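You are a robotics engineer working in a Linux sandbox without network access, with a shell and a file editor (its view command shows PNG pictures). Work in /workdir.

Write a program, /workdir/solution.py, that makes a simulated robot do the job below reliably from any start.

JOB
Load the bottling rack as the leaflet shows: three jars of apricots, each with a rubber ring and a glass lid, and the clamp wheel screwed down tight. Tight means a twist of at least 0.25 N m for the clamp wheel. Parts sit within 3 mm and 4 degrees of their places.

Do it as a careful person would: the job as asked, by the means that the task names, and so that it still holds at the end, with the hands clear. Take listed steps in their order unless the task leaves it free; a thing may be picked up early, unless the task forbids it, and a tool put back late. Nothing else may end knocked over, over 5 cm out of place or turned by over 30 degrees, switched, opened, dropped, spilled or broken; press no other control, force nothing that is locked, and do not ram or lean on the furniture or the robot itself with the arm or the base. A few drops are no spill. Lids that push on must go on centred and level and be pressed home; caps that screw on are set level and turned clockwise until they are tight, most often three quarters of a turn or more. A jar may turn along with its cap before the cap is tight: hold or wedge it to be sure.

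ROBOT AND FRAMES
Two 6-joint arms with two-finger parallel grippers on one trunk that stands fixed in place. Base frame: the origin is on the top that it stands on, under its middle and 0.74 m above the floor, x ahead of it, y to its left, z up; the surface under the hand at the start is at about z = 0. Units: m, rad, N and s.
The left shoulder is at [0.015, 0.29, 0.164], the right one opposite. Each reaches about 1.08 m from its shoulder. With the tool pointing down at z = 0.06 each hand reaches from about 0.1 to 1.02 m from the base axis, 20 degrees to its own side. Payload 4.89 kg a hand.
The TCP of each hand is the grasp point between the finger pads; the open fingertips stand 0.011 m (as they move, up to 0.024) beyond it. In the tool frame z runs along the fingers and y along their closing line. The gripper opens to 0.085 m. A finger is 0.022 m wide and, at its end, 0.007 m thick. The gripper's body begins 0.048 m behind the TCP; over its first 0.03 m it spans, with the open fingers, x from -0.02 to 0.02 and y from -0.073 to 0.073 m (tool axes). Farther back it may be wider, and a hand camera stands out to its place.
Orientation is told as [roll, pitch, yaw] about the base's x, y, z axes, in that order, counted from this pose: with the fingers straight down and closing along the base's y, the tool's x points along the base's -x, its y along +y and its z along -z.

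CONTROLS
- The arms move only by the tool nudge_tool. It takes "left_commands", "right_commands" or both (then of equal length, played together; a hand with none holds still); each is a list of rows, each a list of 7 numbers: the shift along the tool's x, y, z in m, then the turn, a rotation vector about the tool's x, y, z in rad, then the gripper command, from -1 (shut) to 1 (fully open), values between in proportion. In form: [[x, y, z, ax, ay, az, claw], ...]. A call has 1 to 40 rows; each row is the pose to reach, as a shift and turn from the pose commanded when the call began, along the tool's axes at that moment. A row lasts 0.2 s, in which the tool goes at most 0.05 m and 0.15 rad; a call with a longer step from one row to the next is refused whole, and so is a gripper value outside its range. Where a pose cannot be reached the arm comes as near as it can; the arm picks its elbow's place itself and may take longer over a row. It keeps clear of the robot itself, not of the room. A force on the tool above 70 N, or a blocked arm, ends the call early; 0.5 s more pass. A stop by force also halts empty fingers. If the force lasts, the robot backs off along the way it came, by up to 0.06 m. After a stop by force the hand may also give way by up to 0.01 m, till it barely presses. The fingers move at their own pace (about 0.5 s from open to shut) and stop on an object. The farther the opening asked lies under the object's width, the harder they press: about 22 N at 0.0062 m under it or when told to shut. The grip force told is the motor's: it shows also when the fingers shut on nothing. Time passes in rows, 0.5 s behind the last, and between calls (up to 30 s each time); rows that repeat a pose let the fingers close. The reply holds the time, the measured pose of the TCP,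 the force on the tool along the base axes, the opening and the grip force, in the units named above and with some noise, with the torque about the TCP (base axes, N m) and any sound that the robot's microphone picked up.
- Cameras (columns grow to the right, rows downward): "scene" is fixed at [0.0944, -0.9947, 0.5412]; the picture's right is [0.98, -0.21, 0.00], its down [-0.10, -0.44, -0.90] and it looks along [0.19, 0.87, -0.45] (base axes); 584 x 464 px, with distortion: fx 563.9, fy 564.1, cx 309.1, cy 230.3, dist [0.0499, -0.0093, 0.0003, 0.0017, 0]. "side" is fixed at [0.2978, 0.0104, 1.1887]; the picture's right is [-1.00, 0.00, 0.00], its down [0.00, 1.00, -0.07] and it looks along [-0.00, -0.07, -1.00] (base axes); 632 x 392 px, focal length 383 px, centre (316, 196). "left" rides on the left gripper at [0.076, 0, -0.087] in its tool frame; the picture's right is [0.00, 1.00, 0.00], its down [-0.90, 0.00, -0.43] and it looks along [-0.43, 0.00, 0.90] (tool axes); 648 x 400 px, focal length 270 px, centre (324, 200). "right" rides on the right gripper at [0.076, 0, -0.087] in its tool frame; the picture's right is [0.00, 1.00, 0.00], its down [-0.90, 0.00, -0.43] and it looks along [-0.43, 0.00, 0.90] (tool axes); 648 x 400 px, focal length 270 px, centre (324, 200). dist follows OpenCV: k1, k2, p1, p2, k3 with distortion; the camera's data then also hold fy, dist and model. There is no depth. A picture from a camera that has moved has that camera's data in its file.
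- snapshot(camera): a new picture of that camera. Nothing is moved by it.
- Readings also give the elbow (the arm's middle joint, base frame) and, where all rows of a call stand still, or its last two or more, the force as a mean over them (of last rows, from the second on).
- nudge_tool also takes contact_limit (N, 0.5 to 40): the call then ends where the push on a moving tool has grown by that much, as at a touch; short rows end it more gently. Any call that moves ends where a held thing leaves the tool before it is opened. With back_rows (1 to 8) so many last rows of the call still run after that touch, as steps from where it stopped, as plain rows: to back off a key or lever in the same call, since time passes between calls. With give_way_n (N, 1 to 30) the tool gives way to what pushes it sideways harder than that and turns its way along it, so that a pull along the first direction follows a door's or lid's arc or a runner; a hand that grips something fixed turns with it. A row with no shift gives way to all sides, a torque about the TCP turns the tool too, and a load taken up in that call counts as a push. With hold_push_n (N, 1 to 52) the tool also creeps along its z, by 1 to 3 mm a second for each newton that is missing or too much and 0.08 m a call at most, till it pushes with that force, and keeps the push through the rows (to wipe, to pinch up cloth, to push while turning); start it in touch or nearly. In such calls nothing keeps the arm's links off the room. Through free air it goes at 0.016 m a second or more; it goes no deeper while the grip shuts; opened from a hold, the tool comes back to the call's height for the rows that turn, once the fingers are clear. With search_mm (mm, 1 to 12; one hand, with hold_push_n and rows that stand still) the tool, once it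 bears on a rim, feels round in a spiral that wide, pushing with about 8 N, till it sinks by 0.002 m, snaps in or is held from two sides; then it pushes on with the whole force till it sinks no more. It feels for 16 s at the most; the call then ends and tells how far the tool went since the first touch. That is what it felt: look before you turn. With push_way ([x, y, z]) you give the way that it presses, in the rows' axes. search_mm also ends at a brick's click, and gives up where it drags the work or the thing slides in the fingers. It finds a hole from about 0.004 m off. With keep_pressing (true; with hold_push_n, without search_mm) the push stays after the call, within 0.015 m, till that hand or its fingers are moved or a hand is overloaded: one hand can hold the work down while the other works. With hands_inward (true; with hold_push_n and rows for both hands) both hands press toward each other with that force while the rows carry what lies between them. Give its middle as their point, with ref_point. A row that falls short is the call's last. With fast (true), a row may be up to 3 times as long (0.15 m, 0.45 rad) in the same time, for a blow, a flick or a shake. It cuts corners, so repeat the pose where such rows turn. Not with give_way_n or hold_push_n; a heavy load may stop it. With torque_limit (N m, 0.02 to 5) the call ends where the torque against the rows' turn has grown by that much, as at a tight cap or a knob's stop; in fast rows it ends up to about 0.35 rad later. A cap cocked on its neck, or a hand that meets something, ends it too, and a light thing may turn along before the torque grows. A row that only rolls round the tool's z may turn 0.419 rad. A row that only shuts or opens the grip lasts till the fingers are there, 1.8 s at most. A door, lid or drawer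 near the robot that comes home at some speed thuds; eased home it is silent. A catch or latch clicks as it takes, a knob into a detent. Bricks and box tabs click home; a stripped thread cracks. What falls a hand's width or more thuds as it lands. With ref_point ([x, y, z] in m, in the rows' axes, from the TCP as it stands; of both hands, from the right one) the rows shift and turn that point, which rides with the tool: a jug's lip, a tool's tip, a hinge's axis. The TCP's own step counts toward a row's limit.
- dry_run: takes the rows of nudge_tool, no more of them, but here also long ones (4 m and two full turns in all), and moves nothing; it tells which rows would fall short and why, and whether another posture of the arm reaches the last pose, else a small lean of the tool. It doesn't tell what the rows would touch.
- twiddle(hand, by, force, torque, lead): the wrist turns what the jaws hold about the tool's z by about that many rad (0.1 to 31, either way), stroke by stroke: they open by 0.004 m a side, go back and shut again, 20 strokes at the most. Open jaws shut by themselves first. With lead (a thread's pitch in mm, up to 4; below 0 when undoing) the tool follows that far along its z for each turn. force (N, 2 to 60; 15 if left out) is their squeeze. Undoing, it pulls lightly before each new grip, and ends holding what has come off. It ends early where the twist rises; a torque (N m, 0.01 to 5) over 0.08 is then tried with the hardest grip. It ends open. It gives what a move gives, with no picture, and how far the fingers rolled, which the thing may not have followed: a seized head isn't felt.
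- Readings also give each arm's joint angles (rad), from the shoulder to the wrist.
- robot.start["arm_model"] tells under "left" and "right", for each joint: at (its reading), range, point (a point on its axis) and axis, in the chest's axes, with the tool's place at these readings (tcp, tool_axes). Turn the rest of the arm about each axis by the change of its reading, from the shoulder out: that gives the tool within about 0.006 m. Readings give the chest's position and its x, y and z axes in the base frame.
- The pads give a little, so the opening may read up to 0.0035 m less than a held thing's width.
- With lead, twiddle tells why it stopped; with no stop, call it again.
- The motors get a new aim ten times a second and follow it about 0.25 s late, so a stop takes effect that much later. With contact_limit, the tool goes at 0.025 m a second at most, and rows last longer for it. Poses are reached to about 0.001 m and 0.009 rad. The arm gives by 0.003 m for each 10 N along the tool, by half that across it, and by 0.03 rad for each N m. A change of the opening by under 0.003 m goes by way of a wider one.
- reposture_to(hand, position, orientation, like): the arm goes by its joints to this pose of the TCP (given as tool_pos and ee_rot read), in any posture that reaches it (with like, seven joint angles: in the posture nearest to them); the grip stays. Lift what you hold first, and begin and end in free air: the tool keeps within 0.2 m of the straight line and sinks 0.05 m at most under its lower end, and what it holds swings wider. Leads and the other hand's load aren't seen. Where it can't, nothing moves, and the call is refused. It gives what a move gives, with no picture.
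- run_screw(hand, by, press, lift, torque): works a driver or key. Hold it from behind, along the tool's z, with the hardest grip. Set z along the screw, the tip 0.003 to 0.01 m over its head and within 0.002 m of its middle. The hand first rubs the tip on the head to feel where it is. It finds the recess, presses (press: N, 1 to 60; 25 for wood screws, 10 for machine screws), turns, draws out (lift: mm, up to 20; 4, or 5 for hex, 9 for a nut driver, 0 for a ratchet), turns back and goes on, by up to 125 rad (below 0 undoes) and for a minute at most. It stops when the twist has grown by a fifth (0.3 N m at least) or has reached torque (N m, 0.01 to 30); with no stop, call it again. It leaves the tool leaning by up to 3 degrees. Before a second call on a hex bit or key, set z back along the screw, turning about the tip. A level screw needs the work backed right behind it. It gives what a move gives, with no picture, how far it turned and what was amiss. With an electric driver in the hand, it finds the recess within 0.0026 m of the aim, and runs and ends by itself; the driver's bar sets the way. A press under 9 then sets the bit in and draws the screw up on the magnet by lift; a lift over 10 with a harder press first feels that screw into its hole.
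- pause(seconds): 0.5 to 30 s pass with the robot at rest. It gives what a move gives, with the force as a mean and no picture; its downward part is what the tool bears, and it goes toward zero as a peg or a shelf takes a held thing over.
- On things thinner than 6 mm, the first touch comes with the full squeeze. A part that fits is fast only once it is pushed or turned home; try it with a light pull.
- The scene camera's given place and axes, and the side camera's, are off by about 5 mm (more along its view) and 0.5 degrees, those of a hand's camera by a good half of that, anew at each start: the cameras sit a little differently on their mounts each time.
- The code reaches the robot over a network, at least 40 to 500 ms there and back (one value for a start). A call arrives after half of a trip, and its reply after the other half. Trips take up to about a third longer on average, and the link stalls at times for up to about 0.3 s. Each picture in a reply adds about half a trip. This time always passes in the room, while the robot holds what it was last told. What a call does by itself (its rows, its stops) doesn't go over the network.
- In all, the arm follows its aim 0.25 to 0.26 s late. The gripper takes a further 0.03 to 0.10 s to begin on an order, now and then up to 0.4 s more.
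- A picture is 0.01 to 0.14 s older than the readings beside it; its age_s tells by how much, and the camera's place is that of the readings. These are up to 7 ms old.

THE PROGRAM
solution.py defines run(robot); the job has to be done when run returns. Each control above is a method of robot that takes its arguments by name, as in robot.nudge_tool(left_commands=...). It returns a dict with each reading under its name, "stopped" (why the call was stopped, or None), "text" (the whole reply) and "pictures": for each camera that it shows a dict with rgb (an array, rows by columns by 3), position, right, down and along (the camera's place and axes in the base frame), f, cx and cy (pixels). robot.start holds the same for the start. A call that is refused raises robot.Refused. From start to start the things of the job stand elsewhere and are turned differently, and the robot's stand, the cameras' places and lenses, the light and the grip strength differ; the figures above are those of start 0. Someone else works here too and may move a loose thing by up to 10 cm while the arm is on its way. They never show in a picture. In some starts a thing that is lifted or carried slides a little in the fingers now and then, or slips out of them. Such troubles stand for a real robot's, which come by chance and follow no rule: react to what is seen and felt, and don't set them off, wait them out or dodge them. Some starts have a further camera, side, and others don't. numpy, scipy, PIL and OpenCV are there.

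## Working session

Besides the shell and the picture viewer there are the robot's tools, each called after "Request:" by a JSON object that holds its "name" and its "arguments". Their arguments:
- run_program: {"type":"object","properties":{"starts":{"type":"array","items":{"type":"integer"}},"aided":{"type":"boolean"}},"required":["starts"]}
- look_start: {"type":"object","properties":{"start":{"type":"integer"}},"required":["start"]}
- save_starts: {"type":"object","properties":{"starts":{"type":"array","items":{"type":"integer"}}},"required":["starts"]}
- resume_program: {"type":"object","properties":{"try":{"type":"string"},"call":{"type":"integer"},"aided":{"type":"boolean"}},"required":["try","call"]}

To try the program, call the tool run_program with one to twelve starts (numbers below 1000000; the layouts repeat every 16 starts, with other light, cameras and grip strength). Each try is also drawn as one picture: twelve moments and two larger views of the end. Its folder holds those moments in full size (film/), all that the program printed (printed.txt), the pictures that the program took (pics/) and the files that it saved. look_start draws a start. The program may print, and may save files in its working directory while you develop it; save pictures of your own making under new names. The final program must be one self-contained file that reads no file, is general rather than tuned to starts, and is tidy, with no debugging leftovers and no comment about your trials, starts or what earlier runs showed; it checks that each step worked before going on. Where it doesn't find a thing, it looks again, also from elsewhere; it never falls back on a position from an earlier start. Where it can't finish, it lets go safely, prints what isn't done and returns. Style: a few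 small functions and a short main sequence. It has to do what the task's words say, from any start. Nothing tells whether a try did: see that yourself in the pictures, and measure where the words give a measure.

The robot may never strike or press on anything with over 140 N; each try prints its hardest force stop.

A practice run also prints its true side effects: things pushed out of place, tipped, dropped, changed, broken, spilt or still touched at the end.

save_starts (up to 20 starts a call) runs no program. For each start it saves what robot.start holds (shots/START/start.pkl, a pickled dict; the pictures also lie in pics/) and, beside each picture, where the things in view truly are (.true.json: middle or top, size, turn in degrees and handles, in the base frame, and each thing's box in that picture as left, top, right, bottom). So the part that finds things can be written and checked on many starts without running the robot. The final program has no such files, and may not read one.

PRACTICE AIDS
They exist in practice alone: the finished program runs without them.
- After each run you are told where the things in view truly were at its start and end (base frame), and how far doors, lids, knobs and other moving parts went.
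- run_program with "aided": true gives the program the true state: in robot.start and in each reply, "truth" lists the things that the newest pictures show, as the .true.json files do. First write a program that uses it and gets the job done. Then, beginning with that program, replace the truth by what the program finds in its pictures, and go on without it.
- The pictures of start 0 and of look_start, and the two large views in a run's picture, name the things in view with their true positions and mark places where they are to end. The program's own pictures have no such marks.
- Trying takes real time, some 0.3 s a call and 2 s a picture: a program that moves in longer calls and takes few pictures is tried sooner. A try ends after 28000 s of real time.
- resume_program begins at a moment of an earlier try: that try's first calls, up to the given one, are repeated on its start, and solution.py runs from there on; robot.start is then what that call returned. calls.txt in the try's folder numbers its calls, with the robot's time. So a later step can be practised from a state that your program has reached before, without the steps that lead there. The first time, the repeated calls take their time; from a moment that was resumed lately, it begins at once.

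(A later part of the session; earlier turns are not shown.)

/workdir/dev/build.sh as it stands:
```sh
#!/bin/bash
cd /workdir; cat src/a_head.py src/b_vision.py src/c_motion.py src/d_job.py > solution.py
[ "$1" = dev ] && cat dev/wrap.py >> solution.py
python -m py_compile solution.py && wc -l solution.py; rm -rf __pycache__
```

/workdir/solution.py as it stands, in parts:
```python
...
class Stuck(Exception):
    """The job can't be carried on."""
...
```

```bash
cd /workdir; tail -12 runs/019_start31/trace.txt | cut -c1-220; tail -8 runs/019_start31/calls.txt | cut -c1-250; echo; awk '/== ring 1/,/RESULT ring 1/' runs/019_start37/trace.txt | cut -c1-210 | head -40
```

```text
  482   [33] find_seat stand q 0.34 at 252.0 -75.7 0.0 d -0.8 0.8 0.0 tilt 0.0 | err 0.0 0.3 -0.0 ttilt 0
  482   [33] find_seat jar q 0.99 at 235.5 -26.4 6.0 d 0.7 -0.7 0.0 tilt 0.0 | err 0.5 0.6 -0.0 ttilt 0
  490   move lower right at 235.7 -20.9 85.7 off -0.6 0.7 16.5 F [0.1, 0.4, 0.2] Tz -0.01 w 0.0539 the force on the tool changed by as much 
  490 lower True -0.6 0.7 4.5
  501   move feel_top right at 235.6 -26.0 90.4 off 0.1 0.4 7.7 F [-0.4, 0.8, 0.6] Tz 0.04 w 0.0464 the force on the tool changed by as much 
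  502 feel_top -0.3
  502 RESULT ring 1 ok
  502 == ring 2
  502 plan_pick right [ 0.46 -0.04  0.02  0.34  0.65] at 370.0 -438.9 21.8
  508   [34] pick ring q 0.78 at 356.6 -439.9 0.0 d -1.2 -1.1 0.0 tilt 0.0 | err 0.6 -0.9 -4.5 ttilt 170
  522   [35] pick ring q 0.35 at 356.0 -440.8 0.0 d -0.6 -0.8 0.0 tilt 0.0 | err 0.0 -1.8 -4.5 ttilt 170
  526 pick held -3.9 0.0 26.0 w 0.0527
275 521.9 s nudge_tool
276 522.1 s snapshot
277 524.0 s nudge_tool
278 525.7 s nudge_tool
279 525.9 s dry_run
280 528.2 s nudge_tool
281 529.5 s nudge_tool
282 531.4 s nudge_tool

  313 == ring 1
  313 plan_pick right [ 0.35  0.13  0.03 -0.64  0.  ] at 408.0 -374.0 34.2
  318   [25] pick ring q 0.44 at 404.8 -376.4 17.5 d -0.4 -1.2 0.0 tilt 0.0 | err -0.2 -0.4 3.0 ttilt 20
  326   [26] pick ring q 0.22 at 403.9 -376.1 17.5 d -0.8 -0.4 0.0 tilt 0.0 | err -1.1 -0.1 3.0 ttilt 20
  331 pick FAILED
  331 plan_pick right [ 0.35  0.13  0.03 -0.69  0.  ] at 406.0 -376.0 34.2
  334   [28] pick ring q 0.48 at 404.8 -376.5 17.5 d -0.3 -1.3 0.0 tilt 0.0 | err -0.2 -0.5 3.0 ttilt 20
  342   [29] pick ring q 0.21 at 403.8 -376.0 17.5 d -0.9 -0.5 0.0 tilt 0.0 | err -1.2 0.0 3.0 ttilt 20
  347 pick FAILED
  347 plan_pick right [ 0.35  0.13  0.03 -0.69  0.  ] at 406.0 -376.0 34.2
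  351   [31] pick ring q 0.45 at 404.8 -376.4 17.5 d -0.4 -1.3 0.0 tilt 0.0 | err -0.2 -0.4 3.0 ttilt 20
  362   [32] pick ring q 0.22 at 403.8 -376.3 17.5 d -0.7 -0.7 0.0 tilt 0.0 | err -1.2 -0.3 3.0 ttilt 20
  368 pick FAILED
  368 plan_pick right [ 0.35  0.13  0.03 -0.71  0.  ] at 406.0 -376.0 34.2
  371   [34] pick ring q 0.45 at 404.6 -376.1 17.5 d 1.0 -2.4 0.0 tilt 0.0 | err -0.4 -0.1 3.0 ttilt 20
  384   [35] pick ring q 0.22 at 403.9 -376.1 17.5 d -0.4 -0.5 0.0 tilt 0.0 | err -1.1 -0.1 3.0 ttilt 20
  389 pick FAILED
  389 plan_pick right [ 0.35  0.13  0.03 -0.65  0.  ] at 406.0 -374.0 34.2
  393   [37] pick ring q 0.44 at 404.9 -376.2 17.5 d 1.1 -2.2 0.0 tilt 0.0 | err -0.1 -0.2 3.0 ttilt 20
  404   [38] pick ring q 0.22 at 403.8 -376.0 17.5 d -0.9 -0.7 0.0 tilt 0.0 | err -1.2 0.0 3.0 ttilt 20
  409 pick FAILED
  409 plan_pick right [ 0.35  0.13  0.03 -0.66  0.  ] at 406.0 -374.0 34.2
  413   [40] pick ring q 0.47 at 404.9 -376.2 17.5 d 1.0 -2.2 0.0 tilt 0.0 | err -0.1 -0.2 3.0 ttilt 20
  422   [41] pick ring q 0.21 at 403.9 -376.0 17.5 d -0.8 -0.7 0.0 tilt 0.0 | err -1.1 0.0 3.0 ttilt 20
  426 pick FAILED
  426 plan_pick right [ 0.35  0.13  0.03 -0.71  0.  ] at 406.0 -376.0 34.2
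  430   [43] pick ring q 0.47 at 404.9 -376.4 17.5 d -0.3 -1.1 0.0 tilt 0.0 | err -0.1 -0.4 3.0 ttilt 20
  439   [44] pick ring q 0.19 at 403.8 -376.4 17.5 d -0.6 -0.9 0.0 tilt 0.0 | err -1.2 -0.4 3.0 ttilt 20
  443 pick FAILED
  443 plan_pick right [ 0.35  0.13  0.03 -0.72  0.  ] at 406.0 -376.0 34.2
  447   [46] pick ring q 0.45 at 405.0 -376.2 17.5 d 1.3 -2.0 0.0 tilt 0.0 | err 0.0 -0.2 3.0 ttilt 20
  458   [47] pick ring q 0.21 at 403.8 -376.1 17.5 d -0.7 -1.0 0.0 tilt 0.0 | err -1.2 -0.1 3.0 ttilt 20
  462 pick FAILED
  462 plan_pick right [ 0.35  0.13  0.03 -0.69  0.  ] at 406.0 -376.0 34.2
  466   [49] pick ring q 0.43 at 404.9 -376.4 17.5 d -0.3 -1.1 0.0 tilt 0.0 | err -0.1 -0.4 3.0 ttilt 20
  477   [50] pick ring q 0.21 at 404.0 -376.3 17.5 d -0.6 -0.7 0.0 tilt 0.0 | err -1.0 -0.3 3.0 ttilt 20
  482 pick FAILED
  482 plan_pick right [ 0.35  0.13  0.03 -0.65  0.  ] at 406.0 -374.0 34.2
  485   [52] pick ring q 0.45 at 404.5 -376.2 17.5 d -0.8 -1.3 0.0 tilt 0.0 | err -0.5 -0.2 3.0 ttilt 20
  494   [53] pick ring q 0.22 at 404.0 -376.1 17.5 d -0.4 -0.3 0.0 tilt 0.0 | err -1.0 -0.1 3.0 ttilt 20
```

```bash
cd /workdir; awk '/== ring 2/,/RESULT ring 2/' runs/019_start30/trace.txt | cut -c1-190 | head -40; echo;  awk '/== ring 1/,/RESULT ring 2/' runs/019_start33/trace.txt | grep -v ' dry '| cut -c1-190 | head -60
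```

```text
  433 == ring 2
  433   dry left [ 0.8  -1.43  0.03 -1.11  0.  ] 18 row 18: the arm would meet the other arm; short by 0.114 m and 0.0 rad; no 
  433   dry left [ 0.8  -1.43  0.03 -1.37  0.  ] 19 row 19: the arm would meet the other arm; short by 0.112 m and 0.0 rad; no 
  433   dry left [ 0.72 -1.38  0.03  2.48  0.35] 6 row 6: the arm would meet the robot's body; short by 0.058 m and 0.0 rad; n
  433 plan_pick NONE
  433 plan_pick NONE
  439 plan_pick NONE
  444   dry left [ 0.8  -1.43  0.03 -1.07  0.  ] 11 row 11: the arm would meet the other arm; short by 0.113 m and 0.0 rad; no 
  444   dry left [ 0.8  -1.43  0.03 -1.33  0.  ] 12 row 12: the arm would meet the other arm; short by 0.111 m and 0.0 rad; no 
  444   dry left [ 0.72 -1.38  0.03  2.53  0.35] 12 row 12: the arm would meet the robot's body; short by 0.06 m and 0.0 rad; n
  444 plan_pick NONE
  467   move travel right at 447.0 -99.6 339.3 off -3.0 0.4 -0.7 F [0.3, 0.1, 0.4] Tz 0.01 w 0.0465  
  479   move travel right at -235.4 -688.5 341.8 off -0.4 1.7 1.8 F [0.6, -0.3, 0.1] Tz -0.03 w 0.0465  
  479   dry left [ 0.8  -1.43  0.03 -1.07  0.  ] 20 row 20: the arm would meet the other arm; short by 0.115 m and 0.0 rad; no 
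  479   dry left [ 0.8  -1.43  0.03 -1.33  0.  ] 20 row 20: the arm would meet the other arm; short by 0.112 m and 0.0 rad; no 
  479   dry left [ 0.72 -1.38  0.03  2.53  0.35] 21 row 21: the arm would meet the robot's body; short by 0.061 m and 0.0 rad; 
  479 plan_pick NONE
  505   dry left [ 0.8  -1.44  0.03 -1.19  0.  ] 20 row 20: the arm would meet the other arm; short by 0.12 m and 0.0 rad; no c
  505   dry left [ 0.8  -1.44  0.03 -1.45  0.  ] 20 row 20: the arm would meet the other arm; short by 0.12 m and 0.0 rad; no c
  505 plan_pick NONE
  521   dry left [ 0.8  -1.44  0.03 -1.19  0.  ] 20 row 20: the arm would meet the other arm; short by 0.12 m and 0.0 rad; no c
  521   dry left [ 0.8  -1.44  0.03 -1.45  0.  ] 20 row 20: the arm would meet the other arm; short by 0.12 m and 0.0 rad; no c
  521 plan_pick NONE
  537   dry left [ 0.8  -1.44  0.03 -0.98  0.  ] 20 row 20: the arm would meet the other arm; short by 0.12 m and 0.0 rad; no c
  537   dry left [ 0.8  -1.44  0.03 -1.24  0.  ] 20 row 20: the arm would meet the other arm; short by 0.118 m and 0.0 rad; no 
  537   dry left [ 0.8  -1.44  0.03 -1.5   0.  ] 20 row 20: the arm would meet the other arm; short by 0.12 m and 0.0 rad; no c
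  537 plan_pick NONE
  548   dry left [ 0.8  -1.44  0.03 -0.98  0.  ] 20 row 20: the arm would meet the other arm; short by 0.12 m and 0.0 rad; no c
  548   dry left [ 0.8  -1.44  0.03 -1.24  0.  ] 20 row 20: the arm would meet the other arm; short by 0.119 m and 0.0 rad; no 
  548   dry left [ 0.8  -1.44  0.03 -1.5   0.  ] 20 row 20: the arm would meet the other arm; short by 0.12 m and 0.0 rad; no c
  548 plan_pick NONE
  556   dry left [ 0.8  -1.44  0.03 -0.98  0.  ] 11 row 11: the arm would meet the other arm; short by 0.125 m and 0.0 rad; no 
  556   dry left [ 0.8  -1.44  0.03 -1.24  0.  ] 11 row 11: the arm would meet the other arm; short by 0.122 m and 0.0 rad; no 
  556   dry left [ 0.8  -1.44  0.03 -1.5   0.  ] 11 row 11: the arm would meet the other arm; short by 0.125 m and 0.0 rad; no 
  556 plan_pick NONE
  561   dry left [ 0.8  -1.44  0.03 -0.98  0.  ] 11 row 11: the arm would meet the other arm; short by 0.12 m and 0.0 rad; no c
  561   dry left [ 0.8  -1.44  0.03 -1.24  0.  ] 11 row 11: the arm would meet the other arm; short by 0.118 m and 0.0 rad; no 
  561   dry left [ 0.8  -1.44  0.03 -1.5   0.  ] 11 row 11: the arm would meet the other arm; short by 0.121 m and 0.0 rad; no 
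  561 plan_pick NONE
  567   dry left [ 0.8  -1.44  0.03 -0.98  0.  ] 15 row 15: the arm would meet the other arm; short by 0.122 m and 0.0 rad; no 

  369 == ring 1
  369 plan_pick left [ 0.79 -1.36  0.03 -0.08  0.  ] at 226.0 -348.0 34.2
  373   [29] pick ring q 0.90 at 225.4 -347.7 17.5 d -0.5 -0.5 0.0 tilt 0.0 | err 0.4 0.3 0.0 ttilt 0
  385   [30] pick ring q 0.58 at 225.1 -347.8 17.5 d 0.1 -0.3 0.0 tilt 0.0 | err 0.1 0.2 0.0 ttilt 0
  389 pick held 0.4 -0.0 16.9 w 0.0539
  389 DROP ring 1 row 8/12 at 367.4 22.6 169.4 -> ('462.0 -63.0 68.0', 'tilt', 0, 'from stand', 52)
  406 place FAILED
  412 plan_pick left [ 0.61 -1.31  0.03  0.5   0.  ] at 216.0 -170.0 34.2
  420   [32] pick ring q 0.48 at 212.9 -172.9 17.5 d 2.9 0.9 0.0 tilt 0.0 | err -0.1 2.1 10.0 ttilt 15
  420 pick FAILED
  420 plan_pick left [ 0.61 -1.32  0.03 -0.74  0.  ] at 210.0 -172.0 34.2
  426   [33] pick ring q 0.54 at 214.2 -172.7 17.5 d 0.1 2.3 0.0 tilt 0.0 | err 1.2 2.3 10.0 ttilt 15
  440   [34] pick ring q 0.23 at 215.3 -171.2 17.5 d -1.8 0.7 0.0 tilt 0.0 | err 2.3 3.8 10.0 ttilt 15
  446 pick FAILED
  446 plan_pick left [ 0.61 -1.32  0.03 -0.78  0.  ] at 212.0 -172.0 34.2
  450   [36] pick ring q 0.56 at 214.4 -172.6 17.5 d -0.2 2.5 0.0 tilt 0.0 | err 1.4 2.4 10.0 ttilt 15
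  462   [37] pick ring q 0.25 at 215.6 -171.3 17.5 d -1.6 0.7 0.0 tilt 0.0 | err 2.6 3.7 10.0 ttilt 15
  468 pick FAILED
  468 plan_pick left [ 0.61 -1.32  0.03 -0.79  0.  ] at 212.0 -172.0 34.2
  472   [39] pick ring q 0.56 at 214.3 -172.7 17.5 d -0.0 2.4 0.0 tilt 0.0 | err 1.3 2.3 10.0 ttilt 15
  487   [40] pick ring q 0.23 at 215.3 -171.5 17.5 d -1.5 0.6 0.0 tilt 0.0 | err 2.3 3.5 10.0 ttilt 15
  493 pick FAILED
  493 plan_pick left [ 0.61 -1.32  0.03 -0.84  0.  ] at 214.0 -172.0 34.2
  497   [42] pick ring q 0.56 at 214.7 -172.5 17.5 d 0.2 0.8 0.0 tilt 0.0 | err 1.7 2.5 10.0 ttilt 15
  507   [43] pick ring q 0.27 at 215.0 -171.4 17.5 d -1.1 -0.0 0.0 tilt 0.0 | err 2.0 3.6 10.0 ttilt 15
  512 pick FAILED
  512 plan_pick left [ 0.61 -1.32  0.03 -0.82  0.  ] at 214.0 -172.0 34.2
  516   [45] pick ring q 0.56 at 214.3 -172.8 17.5 d 0.6 0.5 0.0 tilt 0.0 | err 1.3 2.2 10.0 ttilt 15
  527   [46] pick ring q 0.26 at 215.3 -171.4 17.5 d -1.7 0.4 0.0 tilt 0.0 | err 2.3 3.6 10.0 ttilt 15
  533 pick FAILED
  533 plan_pick left [ 0.61 -1.32  0.03 -0.85  0.  ] at 214.0 -172.0 34.2
  537   [48] pick ring q 0.56 at 214.6 -172.5 17.5 d 0.3 0.8 0.0 tilt 0.0 | err 1.6 2.5 10.0 ttilt 15
  552   [49] pick ring q 0.30 at 215.5 -171.6 17.5 d -1.2 0.5 0.0 tilt 0.0 | err 2.5 3.4 10.0 ttilt 15
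  558 pick FAILED
  558 plan_pick left [ 0.61 -1.32  0.03 -0.86  0.  ] at 214.0 -172.0 34.2
  562   [51] pick ring q 0.56 at 214.5 -172.6 17.5 d 0.4 0.7 0.0 tilt 0.0 | err 1.5 2.4 10.0 ttilt 15
  574   [52] pick ring q 0.22 at 215.8 -171.4 17.5 d -1.6 0.7 0.0 tilt 0.0 | err 2.8 3.6 10.0 ttilt 15
  580 pick FAILED
  580 plan_pick left [ 0.61 -1.32  0.03 -0.84  0.  ] at 214.0 -172.0 34.2
  584   [54] pick ring q 0.58 at 214.7 -172.7 17.5 d 0.4 0.9 0.0 tilt 0.0 | err 1.7 2.3 10.0 ttilt 15
  595   [55] pick ring q 0.27 at 215.5 -171.4 17.5 d -1.5 0.3 0.0 tilt 0.0 | err 2.5 3.6 10.0 ttilt 15
  601 pick FAILED
  601 RESULT ring 1 STUCK no ring could be fetched and seated
  601 == ring 2
  616 plan_pick right [0.29 1.01 0.03 0.13 0.  ] at 214.0 -172.0 34.2
  628   [57] pick ring q 0.44 at 213.0 -174.8 17.5 d 3.1 -0.9 0.0 tilt 0.0 | err 0.0 0.2 10.0 ttilt 15
  640   [58] pick ring q 0.21 at 212.7 -175.1 17.5 d -0.4 -0.1 0.0 tilt 0.0 | err -0.3 -0.1 10.0 ttilt 15
  646 pick FAILED
  646 plan_pick right [0.29 1.02 0.03 0.   0.  ] at 210.0 -176.0 34.2
  651   [60] pick ring q 0.44 at 212.7 -174.7 17.5 d 3.0 -0.3 0.0 tilt 0.0 | err -0.3 0.3 10.0 ttilt 15
  666   [61] pick ring q 0.22 at 212.8 -174.6 17.5 d 0.1 0.0 0.0 tilt 0.0 | err -0.2 0.4 10.0 ttilt 15
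  672 pick FAILED
  672 plan_pick right [0.29 1.02 0.03 0.   0.  ] at 210.0 -176.0 34.2
  676   move travel right at 210.7 -178.3 128.1 off 0.7 -2.3 1.1 F [-0.5, 0.2, 0.2] Tz 0.03 w 0.0849  
  676   [63] pick ring q 0.44 at 212.8 -174.8 17.5 d 3.0 -0.4 0.0 tilt 0.0 | err -0.2 0.2 10.0 ttilt 15
  688   [64] pick ring q 0.22 at 212.6 -174.7 17.5 d -0.2 0.2 0.0 tilt 0.0 | err -0.4 0.3 10.0 ttilt 15
  694 pick FAILED
  694 plan_pick right [ 0.29  1.02  0.03 -0.    0.  ] at 210.0 -176.0 34.2
  698   move travel right at 211.1 -178.4 126.2 off 1.1 -2.4 -0.8 F [0.1, -0.4, 0.2] Tz 0.0 w 0.0847  
  698   [66] pick ring q 0.43 at 212.9 -174.5 17.5 d 3.2 -0.2 0.0 tilt 0.0 | err -0.1 0.5 10.0 ttilt 15
```

```bash
cd /workdir; for d in runs/01[3-8]_*; do [ -f $d/trace.txt ] && grep -q 'held thing left' $d/trace.txt && { echo "--- $d"; grep -B3 -A1 'held thing left' $d/trace.txt | cut -c1-170; }; done; ls runs | cut -c1-3 | uniq -c | tr '\n' ' '
```

```text
--- runs/013_start1
  249   [26] pick ring q 0.89 at 201.1 -266.1 17.5 d 0.4 1.0 0.0 tilt 0.0 | err 0.1 -0.1 0.0 ttilt 0
  262   [27] pick ring q 0.58 at 201.1 -266.5 17.5 d 0.4 -0.0 0.0 tilt 0.0 | err 0.1 -0.5 0.0 ttilt 0
  265 pick held -0.2 0.0 20.3 w 0.0539
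  273   move travel left at 312.2 13.7 169.6 off -6.0 -46.8 29.3 F [-0.1, -0.2, 0.3] Tz 0.03 w 0.0 the held thing left the tool; the comman 
  273 place FAILED
--- runs/013_start12
  207 plan_pick right [0.3  0.84 0.04 1.01 0.  ] at 262.0 -194.0 37.7
  214   [24] pick ring q 0.83 at 260.5 -196.8 17.5 d -0.7 -0.6 0.0 tilt 0.0 | err -0.5 0.2 0.0 ttilt 0
  225   [25] pick ring q 0.57 at 260.6 -197.3 17.5 d -0.5 -0.2 0.0 tilt 0.0 | err -0.4 -0.3 0.0 ttilt 0
  226   move grip right at 260.1 -196.4 37.6 off -0.3 0.3 -0.3 F [0.1, -0.6, 0.2] Tz 0.0 w 0.018 the held thing left the tool; the comman 
  232 pick FAILED
--- runs/013_start14
  234   move travel left at 235.6 -208.8 126.7 off 3.6 3.2 -0.3 F [-0.2, -0.3, 0.3] Tz 0.0 w 0.0853  
  234   [22] pick ring q 0.82 at 234.4 -216.6 17.5 d 0.6 0.4 0.0 tilt 0.0 | err 0.4 -0.6 0.0 ttilt 0
  248   [23] pick ring q 0.58 at 234.3 -216.5 17.5 d -0.1 -0.0 0.0 tilt 0.0 | err 0.3 -0.5 0.0 ttilt 0
  252   move pick left at 233.8 -217.4 67.0 off -0.6 -0.8 -0.7 F [0.1, 0.0, -0.6] Tz 0.0 w 0.0001 the held thing left the tool; the comman 
  252 pick held -1.0 0.0 19.9 w 0.0001
--- runs/017_start3
  171   [16] pick jar q 0.82 at 223.5 641.5 0.0 d -3.9 0.0 0.0 tilt 0.0 | err 0.5 0.5 0.0 ttilt 0
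  182   [17] pick jar q 0.60 at 223.0 642.5 0.0 d 1.0 0.5 0.0 tilt 0.0 | err -0.0 1.5 0.0 ttilt 0
  186 pick held -0.1 -0.0 45.6 w 0.0536
  190   move travel left at 390.6 560.8 168.4 off 40.4 395.6 2.8 F [0.3, 0.5, -0.4] Tz 0.01 w 0.0 the held thing left the tool; the comman ['heard: thud']
  190 place FAILED
--- runs/017_start4
  448   [43] pick ring q 0.82 at 291.2 -49.7 0.0 d 0.2 0.8 0.0 tilt 0.0 | err 0.2 -0.7 -0.5 ttilt 0
  458   [44] pick ring q 0.59 at 290.8 -50.1 0.0 d 0.0 -0.5 0.0 tilt 0.0 | err -0.2 -1.1 -0.5 ttilt 0
  461 pick held -0.1 0.0 20.7 w 0.0519
  467   move travel left at 75.5 25.7 141.4 off -2.2 -1.0 0.7 F [0.4, -0.3, 0.0] Tz 0.01 w 0.0528 the held thing left the tool; the comman 
  467   [45] place ring q 0.02 at 75.3 25.6 118.8 d 0.0 -0.0 -1.9 tilt 0.7 | err -7.7 20.6 115.3 ttilt 7
--- runs/017_start8
  506 plan_pick right [0.75 1.16 0.04 0.07 0.  ] at 362.0 268.0 41.0
  509   [43] pick wheel q 0.91 at 357.5 272.0 0.0 d -1.2 2.2 0.0 tilt 0.0 | err 0.5 0.0 0.0 ttilt 0
  517   [44] pick wheel q 0.75 at 357.8 272.3 0.0 d 0.4 -0.1 0.0 tilt 0.0 | err 0.8 0.3 0.0 ttilt 0
  521   move pick right at 357.4 271.8 70.8 off -0.1 -0.2 -0.2 F [0.1, 0.6, 0.1] Tz -0.02 w 0.0003 the held thing left the tool; the comman 
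  521 pick held -0.3 -0.0 41.0 w 0.0003
--- runs/018_start17
   84   [10] pick jar q 0.97 at 165.5 40.1 0.0 d -4.5 -0.6 0.0 tilt 0.0 | err 0.5 0.1 0.0 ttilt 0
   91   [11] pick jar q 0.65 at 165.5 41.2 0.0 d 1.0 0.5 0.0 tilt 0.0 | err 0.5 1.2 0.0 ttilt 0
   94 pick held 0.8 0.0 46.2 w 0.0538
   97   move travel right at 215.9 33.6 170.1 off -233.4 31.3 3.9 F [0.3, -0.2, 0.1] Tz 0.03 w 0.0 the held thing left the tool; the comman 
   98 place FAILED
--- runs/018_start18
  578   move travel right at 169.1 237.7 127.0 off 3.1 -0.3 0.0 F [0.4, -0.4, 0.2] Tz 0.01 w 0.0851  
  578   [39] pick wheel q 0.83 at 168.2 233.7 0.0 d -0.8 1.6 0.0 tilt 0.0 | err 0.2 -0.3 0.0 ttilt 0
  588   [40] pick wheel q 0.81 at 168.2 234.1 0.0 d 0.4 0.1 0.0 tilt 0.0 | err 0.2 0.1 0.0 ttilt 0
  592   move pick right at 169.0 234.3 71.1 off 0.8 0.6 0.1 F [0.0, 0.0, 0.4] Tz -0.04 w 0.0 the held thing left the tool; the comman 
  592 pick held 0.1 -0.0 41.1 w 0.0
      1 002       1 003       1 004       4 005       1 006       1 007       1 008       2 010       6 011       1 012       6 013       3 014       2 015       3 016      12 017      12 018      10 019 
```

```bash
cd /workdir; for d in runs/01[3-8]_*; do [ -f $d/trace.txt ] && grep -q 'place FAILED' $d/trace.txt && { echo "--- $d"; grep -B4 'place FAILED' $d/trace.txt | cut -c1-150; }; done | head -70; ls runs/018_start16
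```

```text
--- runs/013_start1
  249   [26] pick ring q 0.89 at 201.1 -266.1 17.5 d 0.4 1.0 0.0 tilt 0.0 | err 0.1 -0.1 0.0 ttilt 0
  262   [27] pick ring q 0.58 at 201.1 -266.5 17.5 d 0.4 -0.0 0.0 tilt 0.0 | err 0.1 -0.5 0.0 ttilt 0
  265 pick held -0.2 0.0 20.3 w 0.0539
  273   move travel left at 312.2 13.7 169.6 off -6.0 -46.8 29.3 F [-0.1, -0.2, 0.3] Tz 0.03 w 0.0 the held thing left the tool; the comman 
  273 place FAILED
--- runs/013_start14
  234   [22] pick ring q 0.82 at 234.4 -216.6 17.5 d 0.6 0.4 0.0 tilt 0.0 | err 0.4 -0.6 0.0 ttilt 0
  248   [23] pick ring q 0.58 at 234.3 -216.5 17.5 d -0.1 -0.0 0.0 tilt 0.0 | err 0.3 -0.5 0.0 ttilt 0
  252   move pick left at 233.8 -217.4 67.0 off -0.6 -0.8 -0.7 F [0.1, 0.0, -0.6] Tz 0.0 w 0.0001 the held thing left the tool; the comman 
  252 pick held -1.0 0.0 19.9 w 0.0001
  252 place FAILED
--- runs/017_start3
  171   [16] pick jar q 0.82 at 223.5 641.5 0.0 d -3.9 0.0 0.0 tilt 0.0 | err 0.5 0.5 0.0 ttilt 0
  182   [17] pick jar q 0.60 at 223.0 642.5 0.0 d 1.0 0.5 0.0 tilt 0.0 | err -0.0 1.5 0.0 ttilt 0
  186 pick held -0.1 -0.0 45.6 w 0.0536
  190   move travel left at 390.6 560.8 168.4 off 40.4 395.6 2.8 F [0.3, 0.5, -0.4] Tz 0.01 w 0.0 the held thing left the tool; the comman ['heard: th
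  190 place FAILED
--
  726   [52] place wheel q 0.37 at 300.2 182.3 119.0 d 0.0 -0.0 -0.0 tilt 0.3 | err 0.1 0.2 -0.0 ttilt 0
  726   [52] find_seat stand q 0.19 at 258.7 195.1 0.0 d 1.4 -1.1 0.0 tilt 0.0 | err -0.3 -1.9 0.0 ttilt 0
  732   move travel left at 300.9 182.5 158.9 off 1.7 0.7 -2.3 F [-0.7, -0.3, -3.3] Tz -0.01 w 0.0358  
  732   [54] place wheel q 0.33 at 301.7 182.0 117.7 d 0.0 0.0 0.0 tilt 0.3 | err 0.7 0.1 -0.3 ttilt 0
  732 place FAILED
--- runs/017_start4
  216 plan_pick right [ 0.78  1.31  0.05 -0.1   0.  ] at 258.9 338.2 46.2
  220   [23] pick jar q 0.76 at 263.2 345.3 0.0 d -4.3 -0.4 0.0 tilt 0.0 | err 0.2 -0.7 0.0 ttilt 0
  230   [24] pick jar q 0.52 at 263.3 346.3 0.0 d 0.9 0.4 0.0 tilt 0.0 | err 0.3 0.3 0.0 ttilt 0
  233 pick held -0.0 -0.0 46.1 w 0.0535
  233 place FAILED
--
  419   [38] find_seat stand q 0.25 at 121.3 107.6 0.0 d -2.0 -0.4 0.0 tilt 0.0 | err -2.7 -0.4 0.0 ttilt 0
  421   move place left at 79.8 27.0 298.1 off 1.8 1.3 -1.9 F [-0.7, 1.0, -0.8] Tz 0.0 w 0.052  
  424   [40] place ring q 0.58 at 70.1 32.5 122.7 d 0.0 -0.0 1.6 tilt 3.5 | err 0.2 -0.5 2.2 ttilt 1
  424   [40] find_seat stand q 0.23 at 121.2 108.3 0.0 d -2.0 0.3 0.0 tilt 0.0 | err -2.8 0.3 0.0 ttilt 0
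  426 place FAILED
--
  458   [44] pick ring q 0.59 at 290.8 -50.1 0.0 d 0.0 -0.5 0.0 tilt 0.0 | err -0.2 -1.1 -0.5 ttilt 0
  461 pick held -0.1 0.0 20.7 w 0.0519
  467   move travel left at 75.5 25.7 141.4 off -2.2 -1.0 0.7 F [0.4, -0.3, 0.0] Tz 0.01 w 0.0528 the held thing left the tool; the comman 
  467   [45] place ring q 0.02 at 75.3 25.6 118.8 d 0.0 -0.0 -1.9 tilt 0.7 | err -7.7 20.6 115.3 ttilt 7
  467 place FAILED
--- runs/017_start5
  536   [47] place lid q 0.69 at 622.1 -60.0 121.3 d 0.0 -0.0 0.0 tilt 1.4 | err -0.1 -0.0 0.3 ttilt 1
  536   [47] find_seat stand q 0.14 at 651.7 32.8 0.0 d -2.3 0.8 0.0 tilt 0.0 | err 346.7 32.8 0.0 ttilt 0
  541   [49] place lid q 0.73 at 623.6 -58.2 118.8 d -0.0 -0.0 -0.1 tilt 1.3 | err -0.5 -0.2 -0.2 ttilt 1
  541   [49] find_seat stand q 0.12 at 650.9 31.3 0.0 d -3.1 -0.7 0.0 tilt 0.0 | err 345.9 31.3 0.0 ttilt 0
  543 place FAILED
--- runs/017_start8
  509   [43] pick wheel q 0.91 at 357.5 272.0 0.0 d -1.2 2.2 0.0 tilt 0.0 | err 0.5 0.0 0.0 ttilt 0
  517   [44] pick wheel q 0.75 at 357.8 272.3 0.0 d 0.4 -0.1 0.0 tilt 0.0 | err 0.8 0.3 0.0 ttilt 0
  521   move pick right at 357.4 271.8 70.8 off -0.1 -0.2 -0.2 F [0.1, 0.6, 0.1] Tz -0.02 w 0.0003 the held thing left the tool; the comman 
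  521 pick held -0.3 -0.0 41.0 w 0.0003
  521 place FAILED
--- runs/018_start17
   84   [10] pick jar q 0.97 at 165.5 40.1 0.0 d -4.5 -0.6 0.0 tilt 0.0 | err 0.5 0.1 0.0 ttilt 0
   91   [11] pick jar q 0.65 at 165.5 41.2 0.0 d 1.0 0.5 0.0 tilt 0.0 | err 0.5 1.2 0.0 ttilt 0
   94 pick held 0.8 0.0 46.2 w 0.0538
   97   move travel right at 215.9 33.6 170.1 off -233.4 31.3 3.9 F [0.3, -0.2, 0.1] Tz 0.03 w 0.0 the held thing left the tool; the comman 
   98 place FAILED
--
  296   move settle right at 335.1 -71.6 72.2 off -0.0 -0.3 -7.5 F [-2.1, 0.6, 2.1] Tz -0.01 w 0.053  
  297   move lower right at 335.0 -71.7 72.2 off -0.1 -0.4 27.5 F [0.4, 0.1, -0.2] Tz -0.01 w 0.053 the force on the tool changed by as much 
  303   move lower right at 336.2 -74.1 72.8 off 1.2 -2.4 0.6 F [-0.2, 1.3, -1.6] Tz 0.03 w 0.053 it sank and bears again, or is held from ['the right
  303 lower False 1.1 -2.8 20.1
  306 place FAILED
--- runs/018_start18
  578   [39] pick wheel q 0.83 at 168.2 233.7 0.0 d -0.8 1.6 0.0 tilt 0.0 | err 0.2 -0.3 0.0 ttilt 0
  588   [40] pick wheel q 0.81 at 168.2 234.1 0.0 d 0.4 0.1 0.0 tilt 0.0 | err 0.2 0.1 0.0 ttilt 0
  592   move pick right at 169.0 234.3 71.1 off 0.8 0.6 0.1 F [0.0, 0.0, 0.4] Tz -0.04 w 0.0 the held thing left the tool; the comman 
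calls.txt
film
film.png
log.pkl
pics
printed.txt
solution.py
trace.txt
```

```bash
cd /workdir; dev/build.sh dev; cat dev/drop.py >> solution.py; cat >> solution.py <<'E'
DROP=("jar",)
_m2=mount
def mount(scene,kind,index):
    if kind=='jar': _m2(scene,kind,index)
_survey=survey; _NS=[0]
def survey(scene,s):
    _NS[0]+=1
    if _NS[0]>3: raise Stuck('enough')
    return _survey(scene,s)
E
python -m py_compile solution.py; rm -rf __pycache__
```

```text
971 solution.py
```

Request:
{"name": "run_program", "arguments": {"starts": [42,43,44,45,46,47,48,49], "aided": true}}

```text
start 42: the program ran to its end; ended at 163 s after 89 calls; force stops 0; side effects: none; picture: runs/020_start42/film.png
truly, at the start (base frame, m): iron jar stand middle [0.354, 0.018, 0.05], turned 109.0 degrees; jar of apricots middle [0.116, 0.19, 0.034], turned -146.0 degrees; rubber ring middle [0.261, -0.196, 0.019], turned -76.0 degrees; glass lid middle [0.411, -0.211, 0.007], turned 7.0 degrees; jar of apricots middle [0.263, 0.248, 0.034], turned 77.0 degrees; rubber ring middle [0.281, -0.279, 0.019], turned -76.0 degrees; glass lid middle [0.103, -0.26, 0.007], turned -38.0 degrees; jar of apricots middle [0.194, 0.379, 0.034], turned -27.0 degrees; rubber ring middle [0.301, -0.362, 0.019], turned -76.0 degrees; glass lid middle [0.498, -0.34, 0.007], turned 137.0 degrees; clamp wheel middle [0.47, 0.304, 0.018], turned -166.0 degrees; leaflet middle [0.621, -0.011, 0.133], turned -84.0 degrees; ring rest middle [0.281, -0.279, 0.009], turned -76.0 degrees
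truly, at the end (base frame, m): iron jar stand middle [0.354, 0.018, 0.05], turned 109.0 degrees; jar of apricots middle [0.259, 0.087, 0.03], turned -84.0 degrees; rubber ring middle [0.261, -0.196, 0.019], turned -76.0 degrees; glass lid middle [0.411, -0.211, 0.007], turned 7.0 degrees; jar of apricots middle [0.263, 0.248, 0.034], turned 77.0 degrees; rubber ring middle [0.281, -0.279, 0.019], turned -76.0 degrees; glass lid middle [0.103, -0.26, 0.007], turned -38.0 degrees; jar of apricots middle [0.194, 0.379, 0.034], turned -27.0 degrees; rubber ring middle [0.301, -0.362, 0.019], turned -76.0 degrees; glass lid middle [0.498, -0.34, 0.007], turned 137.0 degrees; clamp wheel middle [0.47, 0.304, 0.018], turned -166.0 degrees; leaflet middle [0.621, -0.011, 0.133], turned -84.0 degrees
Stopped: no jar could be fetched and seated. Not done: jar 1, jar 2, jar 3, ring 1, ring 2, ring 3, lid 1, lid 2, lid 3, wheel 1, tightening the wheel.

start 43: the program ran to its end; ended at 250 s after 133 calls; force stops 0; side effects: none; picture: runs/020_start43/film.png
truly, at the start (base frame, m): iron jar stand middle [0.383, 0.055, 0.05], turned -80.0 degrees; jar of apricots middle [0.167, 0.004, 0.034], turned 80.0 degrees; rubber ring middle [0.183, -0.113, 0.019], turned -101.0 degrees; glass lid middle [0.455, -0.149, 0.007], turned 132.0 degrees; jar of apricots middle [0.277, 0.295, 0.034], turned -114.0 degrees; rubber ring middle [0.167, -0.196, 0.019], turned -101.0 degrees; glass lid middle [0.286, -0.261, 0.007], turned -84.0 degrees; jar of apricots middle [0.394, 0.396, 0.034], turned -21.0 degrees; rubber ring middle [0.151, -0.28, 0.019], turned -101.0 degrees; glass lid middle [0.514, -0.322, 0.007], turned 48.0 degrees; clamp wheel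 middle [0.178, 0.14, 0.018], turned 180.0 degrees; leaflet middle [0.631, 0.019, 0.133], turned -95.0 degrees
truly, at the end (base frame, m): iron jar stand middle [0.383, 0.055, 0.05], turned -80.0 degrees; jar of apricots middle [0.435, 0.063, 0.04], turned 119.0 degrees; rubber ring middle [0.183, -0.113, 0.019], turned -101.0 degrees; glass lid middle [0.455, -0.149, 0.007], turned 132.0 degrees; jar of apricots middle [0.277, 0.295, 0.034], turned -114.0 degrees; rubber ring middle [0.167, -0.196, 0.019], turned -101.0 degrees; glass lid middle [0.286, -0.261, 0.007], turned -84.0 degrees; jar of apricots middle [0.482, -0.05, 0.027], turned 72.0 degrees; rubber ring middle [0.151, -0.28, 0.019], turned -101.0 degrees; glass lid middle [0.514, -0.322, 0.007], turned 48.0 degrees; clamp wheel middle [0.178, 0.14, 0.018], turned 180.0 degrees; leaflet middle [0.639, 0.018, 0.133], turned -95.0 degrees
Stopped: no jar could be fetched and seated. Not done: jar 2, jar 3, ring 1, ring 2, ring 3, lid 1, lid 2, lid 3, wheel 1, tightening the wheel.

start 44: the program ran to its end; ended at 302 s after 202 calls; force stops 0; side effects: none; picture: runs/020_start44/film.png
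truly, at the start (base frame, m): iron jar stand middle [0.261, -0.032, 0.05], turned 85.0 degrees; jar of apricots middle [0.448, -0.06, 0.034], turned 22.0 degrees; rubber ring middle [0.261, -0.197, 0.019], turned -94.0 degrees; glass lid middle [0.11, -0.176, 0.007], turned -145.0 degrees; jar of apricots middle [0.15, 0.179, 0.034], turned -132.0 degrees; rubber ring middle [0.255, -0.282, 0.019], turned -94.0 degrees; glass lid middle [0.415, -0.359, 0.007], turned -11.0 degrees; jar of apricots middle [0.151, 0.325, 0.034], turned -30.0 degrees; rubber ring middle [0.25, -0.367, 0.019], turned -94.0 degrees; glass lid middle [0.387, -0.442, 0.007], turned 4.0 degrees; clamp wheel middle [0.387, 0.212, 0.018], turned -107.0 degrees; leaflet middle [0.613, -0.107, 0.133], turned -94.0 degrees; ring rest middle [0.255, -0.282, 0.009], turned -94.0 degrees
truly, at the end (base frame, m): iron jar stand middle [0.261, -0.032, 0.05], turned 85.0 degrees; jar of apricots middle [0.291, 0.011, 0.04], turned 44.0 degrees; rubber ring middle [0.261, -0.197, 0.019], turned -94.0 degrees; glass lid middle [0.11, -0.176, 0.007], turned -145.0 degrees; jar of apricots middle [0.102, 0.014, 0.027], turned -111.0 degrees; rubber ring middle [0.255, -0.282, 0.019], turned -94.0 degrees; glass lid middle [0.415, -0.359, 0.007], turned -11.0 degrees; jar of apricots middle [0.211, -0.027, 0.04], turned 145.0 degrees; rubber ring middle [0.25, -0.367, 0.019], turned -94.0 degrees; glass lid middle [0.387, -0.442, 0.007], turned 4.0 degrees; clamp wheel middle [0.387, 0.212, 0.018], turned -107.0 degrees
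Stopped: no jar could be fetched and seated. Not done: jar 3, ring 1, ring 2, ring 3, lid 1, lid 2, lid 3, wheel 1, tightening the wheel.

start 45: the program ran to its end; ended at 353 s after 163 calls; force stops 0; side effects: none; picture: runs/020_start45/film.png
truly, at the start (base frame, m): iron jar stand middle [0.324, 0.082, 0.05], turned -97.0 degrees; jar of apricots middle [0.482, 0.457, 0.034], turned -134.0 degrees; rubber ring middle [0.237, -0.077, 0.019], turned -90.0 degrees; glass lid middle [0.147, 0.072, 0.007], turned 125.0 degrees; jar of apricots middle [0.177, 0.238, 0.034], turned 94.0 degrees; rubber ring middle [0.237, -0.162, 0.019], turned -90.0 degrees; glass lid middle [0.414, -0.374, 0.007], turned -100.0 degrees; jar of apricots middle [0.23, 0.418, 0.034], turned -95.0 degrees; rubber ring middle [0.236, -0.247, 0.019], turned -90.0 degrees; glass lid middle [0.36, -0.218, 0.007], turned -60.0 degrees; clamp wheel middle [0.353, 0.271, 0.018], turned 76.0 degrees; leaflet middle [0.549, 0.168, 0.133], turned -90.0 degrees
truly, at the end (base frame, m): iron jar stand middle [0.324, 0.082, 0.05], turned -97.0 degrees; jar of apricots middle [0.423, 0.175, 0.027], turned 141.0 degrees; rubber ring middle [0.237, -0.077, 0.019], turned -90.0 degrees; glass lid middle [0.147, 0.072, 0.007], turned 125.0 degrees; jar of apricots middle [0.377, 0.075, 0.04], turned 43.0 degrees; rubber ring middle [0.237, -0.162, 0.019], turned -90.0 degrees; glass lid middle [0.414, -0.374, 0.007], turned -100.0 degrees; jar of apricots middle [0.305, 0.129, 0.04], turned -71.0 degrees; rubber ring middle [0.236, -0.247, 0.019], turned -90.0 degrees; glass lid middle [0.36, -0.218, 0.007], turned -60.0 degrees; clamp wheel middle [0.355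, 0.277, 0.018], turned 77.0 degrees; leaflet middle [0.55, 0.168, 0.133], turned -90.0 degrees
Stopped: enough. Not done: jar 3, ring 1, ring 2, ring 3, lid 1, lid 2, lid 3, wheel 1, tightening the wheel.

start 46: the program ran to its end; ended at 168 s after 90 calls; force stops 0; side effects: none; picture: runs/020_start46/film.png
truly, at the start (base frame, m): iron jar stand middle [0.264, -0.018, 0.05], turned 5.0 degrees; jar of apricots middle [0.208, 0.22, 0.034], turned 139.0 degrees; rubber ring middle [0.234, -0.216, 0.019], turned -113.0 degrees; glass lid middle [0.43, -0.118, 0.007], turned 42.0 degrees; jar of apricots middle [0.301, 0.336, 0.034], turned 129.0 degrees; rubber ring middle [0.201, -0.295, 0.019], turned -113.0 degrees; glass lid middle [0.434, 0.117, 0.007], turned 39.0 degrees; jar of apricots middle [0.095, 0.295, 0.034], turned 173.0 degrees; rubber ring middle [0.168, -0.373, 0.019], turned -113.0 degrees; glass lid middle [0.347, -0.428, 0.007], turned -32.0 degrees; clamp wheel middle [0.49, 0.253, 0.018], turned -174.0 degrees; leaflet middle [0.635, -0.109, 0.133], turned -88.0 degrees
truly, at the end (base frame, m): iron jar stand middle [0.264, -0.018, 0.05], turned 5.0 degrees; jar of apricots middle [0.351, 0.082, 0.027], turned 164.0 degrees; rubber ring middle [0.234, -0.216, 0.019], turned -113.0 degrees; glass lid middle [0.43, -0.118, 0.007], turned 42.0 degrees; jar of apricots middle [0.301, 0.336, 0.034], turned 129.0 degrees; rubber ring middle [0.201, -0.295, 0.019], turned -113.0 degrees; glass lid middle [0.434, 0.117, 0.007], turned 39.0 degrees; jar of apricots middle [0.095, 0.295, 0.034], turned 173.0 degrees; rubber ring middle [0.168, -0.373, 0.019], turned -113.0 degrees; glass lid middle [0.347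, -0.428, 0.007], turned -32.0 degrees; clamp wheel middle [0.49, 0.253, 0.018], turned -174.0 degrees; leaflet middle [0.635, -0.109, 0.133], turned -88.0 degrees
Stopped: no jar could be fetched and seated. Not done: jar 1, jar 2, jar 3, ring 1, ring 2, ring 3, lid 1, lid 2, lid 3, wheel 1, tightening the wheel.

start 47: the program ran to its end; ended at 459 s after 269 calls; force stops 0; side effects: none; picture: runs/020_start47/film.png
truly, at the start (base frame, m): iron jar stand middle [0.252, -0.076, 0.05], turned 139.0 degrees; jar of apricots middle [0.206, 0.141, 0.034], turned 125.0 degrees; rubber ring middle [0.296, -0.332, 0.019], turned -85.0 degrees; glass lid middle [0.111, -0.304, 0.007], turned -175.0 degrees; jar of apricots middle [0.095, 0.146, 0.034], turned -27.0 degrees; rubber ring middle [0.303, -0.417, 0.019], turned -85.0 degrees; glass lid middle [0.51, -0.415, 0.007], turned 136.0 degrees; jar of apricots middle [0.146, 0.32, 0.034], turned -173.0 degrees; rubber ring middle [0.31, -0.501, 0.019], turned -85.0 degrees; glass lid middle [0.42, -0.275, 0.007], turned 11.0 degrees; clamp wheel middle [0.356, 0.151, 0.018], turned 115.0 degrees; leaflet middle [0.609, -0.026, 0.133], turned -94.0 degrees; ring rest middle [0.303, -0.417, 0.009], turned -85.0 degrees
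truly, at the end (base frame, m): iron jar stand middle [0.252, -0.077, 0.05], turned 139.0 degrees; jar of apricots middle [0.304, -0.087, 0.04], turned 114.0 degrees; rubber ring middle [0.296, -0.332, 0.019], turned -85.0 degrees; glass lid middle [0.111, -0.304, 0.007], turned -175.0 degrees; jar of apricots middle [0.234, -0.028, 0.04], turned -9.0 degrees; rubber ring middle [0.303, -0.417, 0.019], turned -85.0 degrees; glass lid middle [0.51, -0.415, 0.007], turned 136.0 degrees; jar of apricots middle [0.078, 0.056, 0.027], turned -41.0 degrees; rubber ring middle [0.31, -0.501, 0.019], turned -85.0 degrees; glass lid middle [0.42, -0.275, 0.007], turned 11.0 degrees; clamp wheel middle [0.356, 0.151, 0.018], turned 115.0 degrees
Stopped: enough. Not done: jar 3, ring 1, ring 2, ring 3, lid 1, lid 2, lid 3, wheel 1, tightening the wheel.

start 48: the program ran to its end; ended at 274 s after 170 calls; force stops 0; side effects: none; picture: runs/020_start48/film.png
truly, at the start (base frame, m): iron jar stand middle [0.346, 0.005, 0.05], turned -101.0 degrees; jar of apricots middle [0.297, -0.167, 0.034], turned -14.0 degrees; rubber ring middle [0.294, -0.272, 0.019], turned -115.0 degrees; glass lid middle [0.425, -0.404, 0.007], turned 126.0 degrees; jar of apricots middle [0.369, 0.347, 0.034], turned -65.0 degrees; rubber ring middle [0.258, -0.349, 0.019], turned -115.0 degrees; glass lid middle [0.433, -0.224, 0.007], turned -95.0 degrees; jar of apricots middle [0.158, 0.081, 0.034], turned 5.0 degrees; rubber ring middle [0.221, -0.426, 0.019], turned -115.0 degrees; glass lid middle [0.452, -0.503, 0.007], turned 159.0 degrees; clamp wheel middle [0.185, 0.229, 0.018], turned -99.0 degrees; leaflet middle [0.633, -0.155, 0.133], turned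 -85.0 degrees; ring rest middle [0.258, -0.349, 0.009], turned -115.0 degrees
truly, at the end (base frame, m): iron jar stand middle [0.346, 0.005, 0.05], turned -101.0 degrees; jar of apricots middle [0.325, 0.041, 0.047], turned 135.0 degrees; rubber ring middle [0.294, -0.272, 0.019], turned -115.0 degrees; glass lid middle [0.425, -0.404, 0.007], turned 126.0 degrees; jar of apricots middle [0.492, -0.08, 0.027], turned -128.0 degrees; rubber ring middle [0.258, -0.349, 0.019], turned -115.0 degrees; glass lid middle [0.433, -0.224, 0.007], turned -95.0 degrees; jar of apricots middle [0.397, -0.005, 0.04], turned 23.0 degrees; rubber ring middle [0.221, -0.426, 0.019], turned -115.0 degrees; glass lid middle [0.452, -0.503, 0.007], turned 159.0 degrees; clamp wheel middle [0.185, 0.229, 0.018], turned -99.0 degrees; leaflet middle [0.633, -0.155, 0.133], turned -85.0 degrees
Stopped: no jar could be fetched and seated. Not done: jar 2, jar 3, ring 1, ring 2, ring 3, lid 1, lid 2, lid 3, wheel 1, tightening the wheel.

start 49: the program ran to its end; ended at 221 s after 144 calls; force stops 0; side effects: none; picture: runs/020_start49/film.png
truly, at the start (base frame, m): iron jar stand middle [0.36, -0.026, 0.05], turned -88.0 degrees; jar of apricots middle [0.28, 0.123, 0.034], turned -118.0 degrees; rubber ring middle [0.177, -0.185, 0.019], turned -73.0 degrees; glass lid middle [0.437, -0.255, 0.007], turned 176.0 degrees; jar of apricots middle [0.165, 0.04, 0.034], turned 85.0 degrees; rubber ring middle [0.201, -0.266, 0.019], turned -73.0 degrees; glass lid middle [0.21, -0.069, 0.007], turned 163.0 degrees; jar of apricots middle [0.262, 0.333, 0.034], turned 74.0 degrees; rubber ring middle [0.225, -0.348, 0.019], turned -73.0 degrees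; glass lid middle [0.333, -0.206, 0.007], turned 162.0 degrees; clamp wheel middle [0.397, 0.286, 0.018], turned -163.0 degrees; leaflet middle [0.641, 0.065, 0.133], turned -95.0 degrees; ring rest middle [0.201, -0.266, 0.009], turned -73.0 degrees
truly, at the end (base frame, m): iron jar stand middle [0.36, -0.026, 0.05], turned -88.0 degrees; jar of apricots middle [0.412, -0.024, 0.04], turned -141.0 degrees; rubber ring middle [0.177, -0.185, 0.019], turned -73.0 degrees; glass lid middle [0.437, -0.255, 0.007], turned 176.0 degrees; jar of apricots middle [0.42, 0.249, 0.03], turned -60.0 degrees; rubber ring middle [0.201, -0.266, 0.019], turned -73.0 degrees; glass lid middle [0.21, -0.069, 0.007], turned 163.0 degrees; jar of apricots middle [0.293, 0.112, 0.027], turned -156.0 degrees; rubber ring middle [0.225, -0.348, 0.019], turned -73.0 degrees; glass lid middle [0.333, -0.206, 0.007], turned 162.0 degrees; clamp wheel middle [0.397, 0.287, 0.018], turned -163.0 degrees; leaflet middle [0.641, 0.065, 0.133], turned -95.0 degrees
Stopped: no jar could be fetched and seated. Not done: jar 2, jar 3, ring 1, ring 2, ring 3, lid 1, lid 2, lid 3, wheel 1, tightening the wheel.
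```

```bash
cd /workdir; for d in runs/020_*; do echo $d; grep -E 'DROP|RESULT' $d/trace.txt | cut -c7-140; done
```

```text
runs/020_start42
DROP jar 0 row 11/18 at 388.4 10.2 170.8 -> ('259.0 87.0 30.0', 'tilt', 96, 'from stand', 117)
RESULT jar 0 STUCK no jar could be fetched and seated
runs/020_start43
DROP jar 0 row 15/16 at 479.0 47.6 164.9 -> ('482.0 -50.0 27.0', 'tilt', 90, 'from stand', 144)
RESULT jar 0 ok
RESULT jar 1 STUCK no jar could be fetched and seated
runs/020_start44
DROP jar 0 row 2/12 at 427.2 -42.0 169.1 -> ('454.0 -60.0 34.0', 'tilt', 0, 'from stand', 195)
RESULT jar 0 ok
DROP jar 1 row 18/20 at 166.2 -8.4 164.7 -> ('102.0 14.0 27.0', 'tilt', 90, 'from stand', 165)
RESULT jar 1 ok
RESULT jar 2 STUCK no jar could be fetched and seated
runs/020_start45
DROP jar 0 row 2/14 at 210.1 219.8 168.8 -> ('179.0 238.0 34.0', 'tilt', 0, 'from stand', 213)
RESULT jar 0 ok
DROP jar 1 row 14/17 at 299.5 175.4 165.7 -> ('423.0 175.0 27.0', 'tilt', 90, 'from stand', 135)
RESULT jar 1 ok
RESULT jar 2 STUCK enough
runs/020_start46
DROP jar 0 row 11/15 at 354.7 -38.9 173.0 -> ('351.0 82.0 27.0', 'tilt', 90, 'from stand', 132)
RESULT jar 0 STUCK no jar could be fetched and seated
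runs/020_start47
DROP jar 0 row 4/16 at 133.1 44.6 170.7 -> ('206.0 141.0 34.0', 'tilt', 0, 'from stand', 222)
RESULT jar 0 ok
DROP jar 1 row 2/12 at 146.2 138.6 166.1 -> ('122.0 165.0 34.0', 'tilt', 0, 'from stand', 274)
RESULT jar 1 ok
DROP jar 2 row 14/39 at 44.9 -4.0 167.2 -> ('78.0 57.0 27.0', 'tilt', 90, 'from stand', 219)
RESULT jar 2 STUCK enough
runs/020_start48
DROP jar 0 row 19/19 at 433.3 -35.4 163.5 -> ('492.0 -80.0 27.0', 'tilt', 90, 'from stand', 169)
RESULT jar 0 ok
DROP jar 1 row 21/26 at 327.1 99.7 167.8 -> ('325.0 41.0 47.0', 'tilt', 50, 'from stand', 42)
RESULT jar 1 STUCK no jar could be fetched and seated
runs/020_start49
DROP jar 0 row 11/15 at 449.1 1.2 168.3 -> ('280.0 123.0 34.0', 'tilt', 0, 'from stand', 169)
RESULT jar 0 ok
DROP jar 1 row 14/16 at 315.3 60.4 166.9 -> ('293.0 112.0 27.0', 'tilt', 90, 'from stand', 154)
RESULT jar 1 STUCK no jar could be fetched and seated
```

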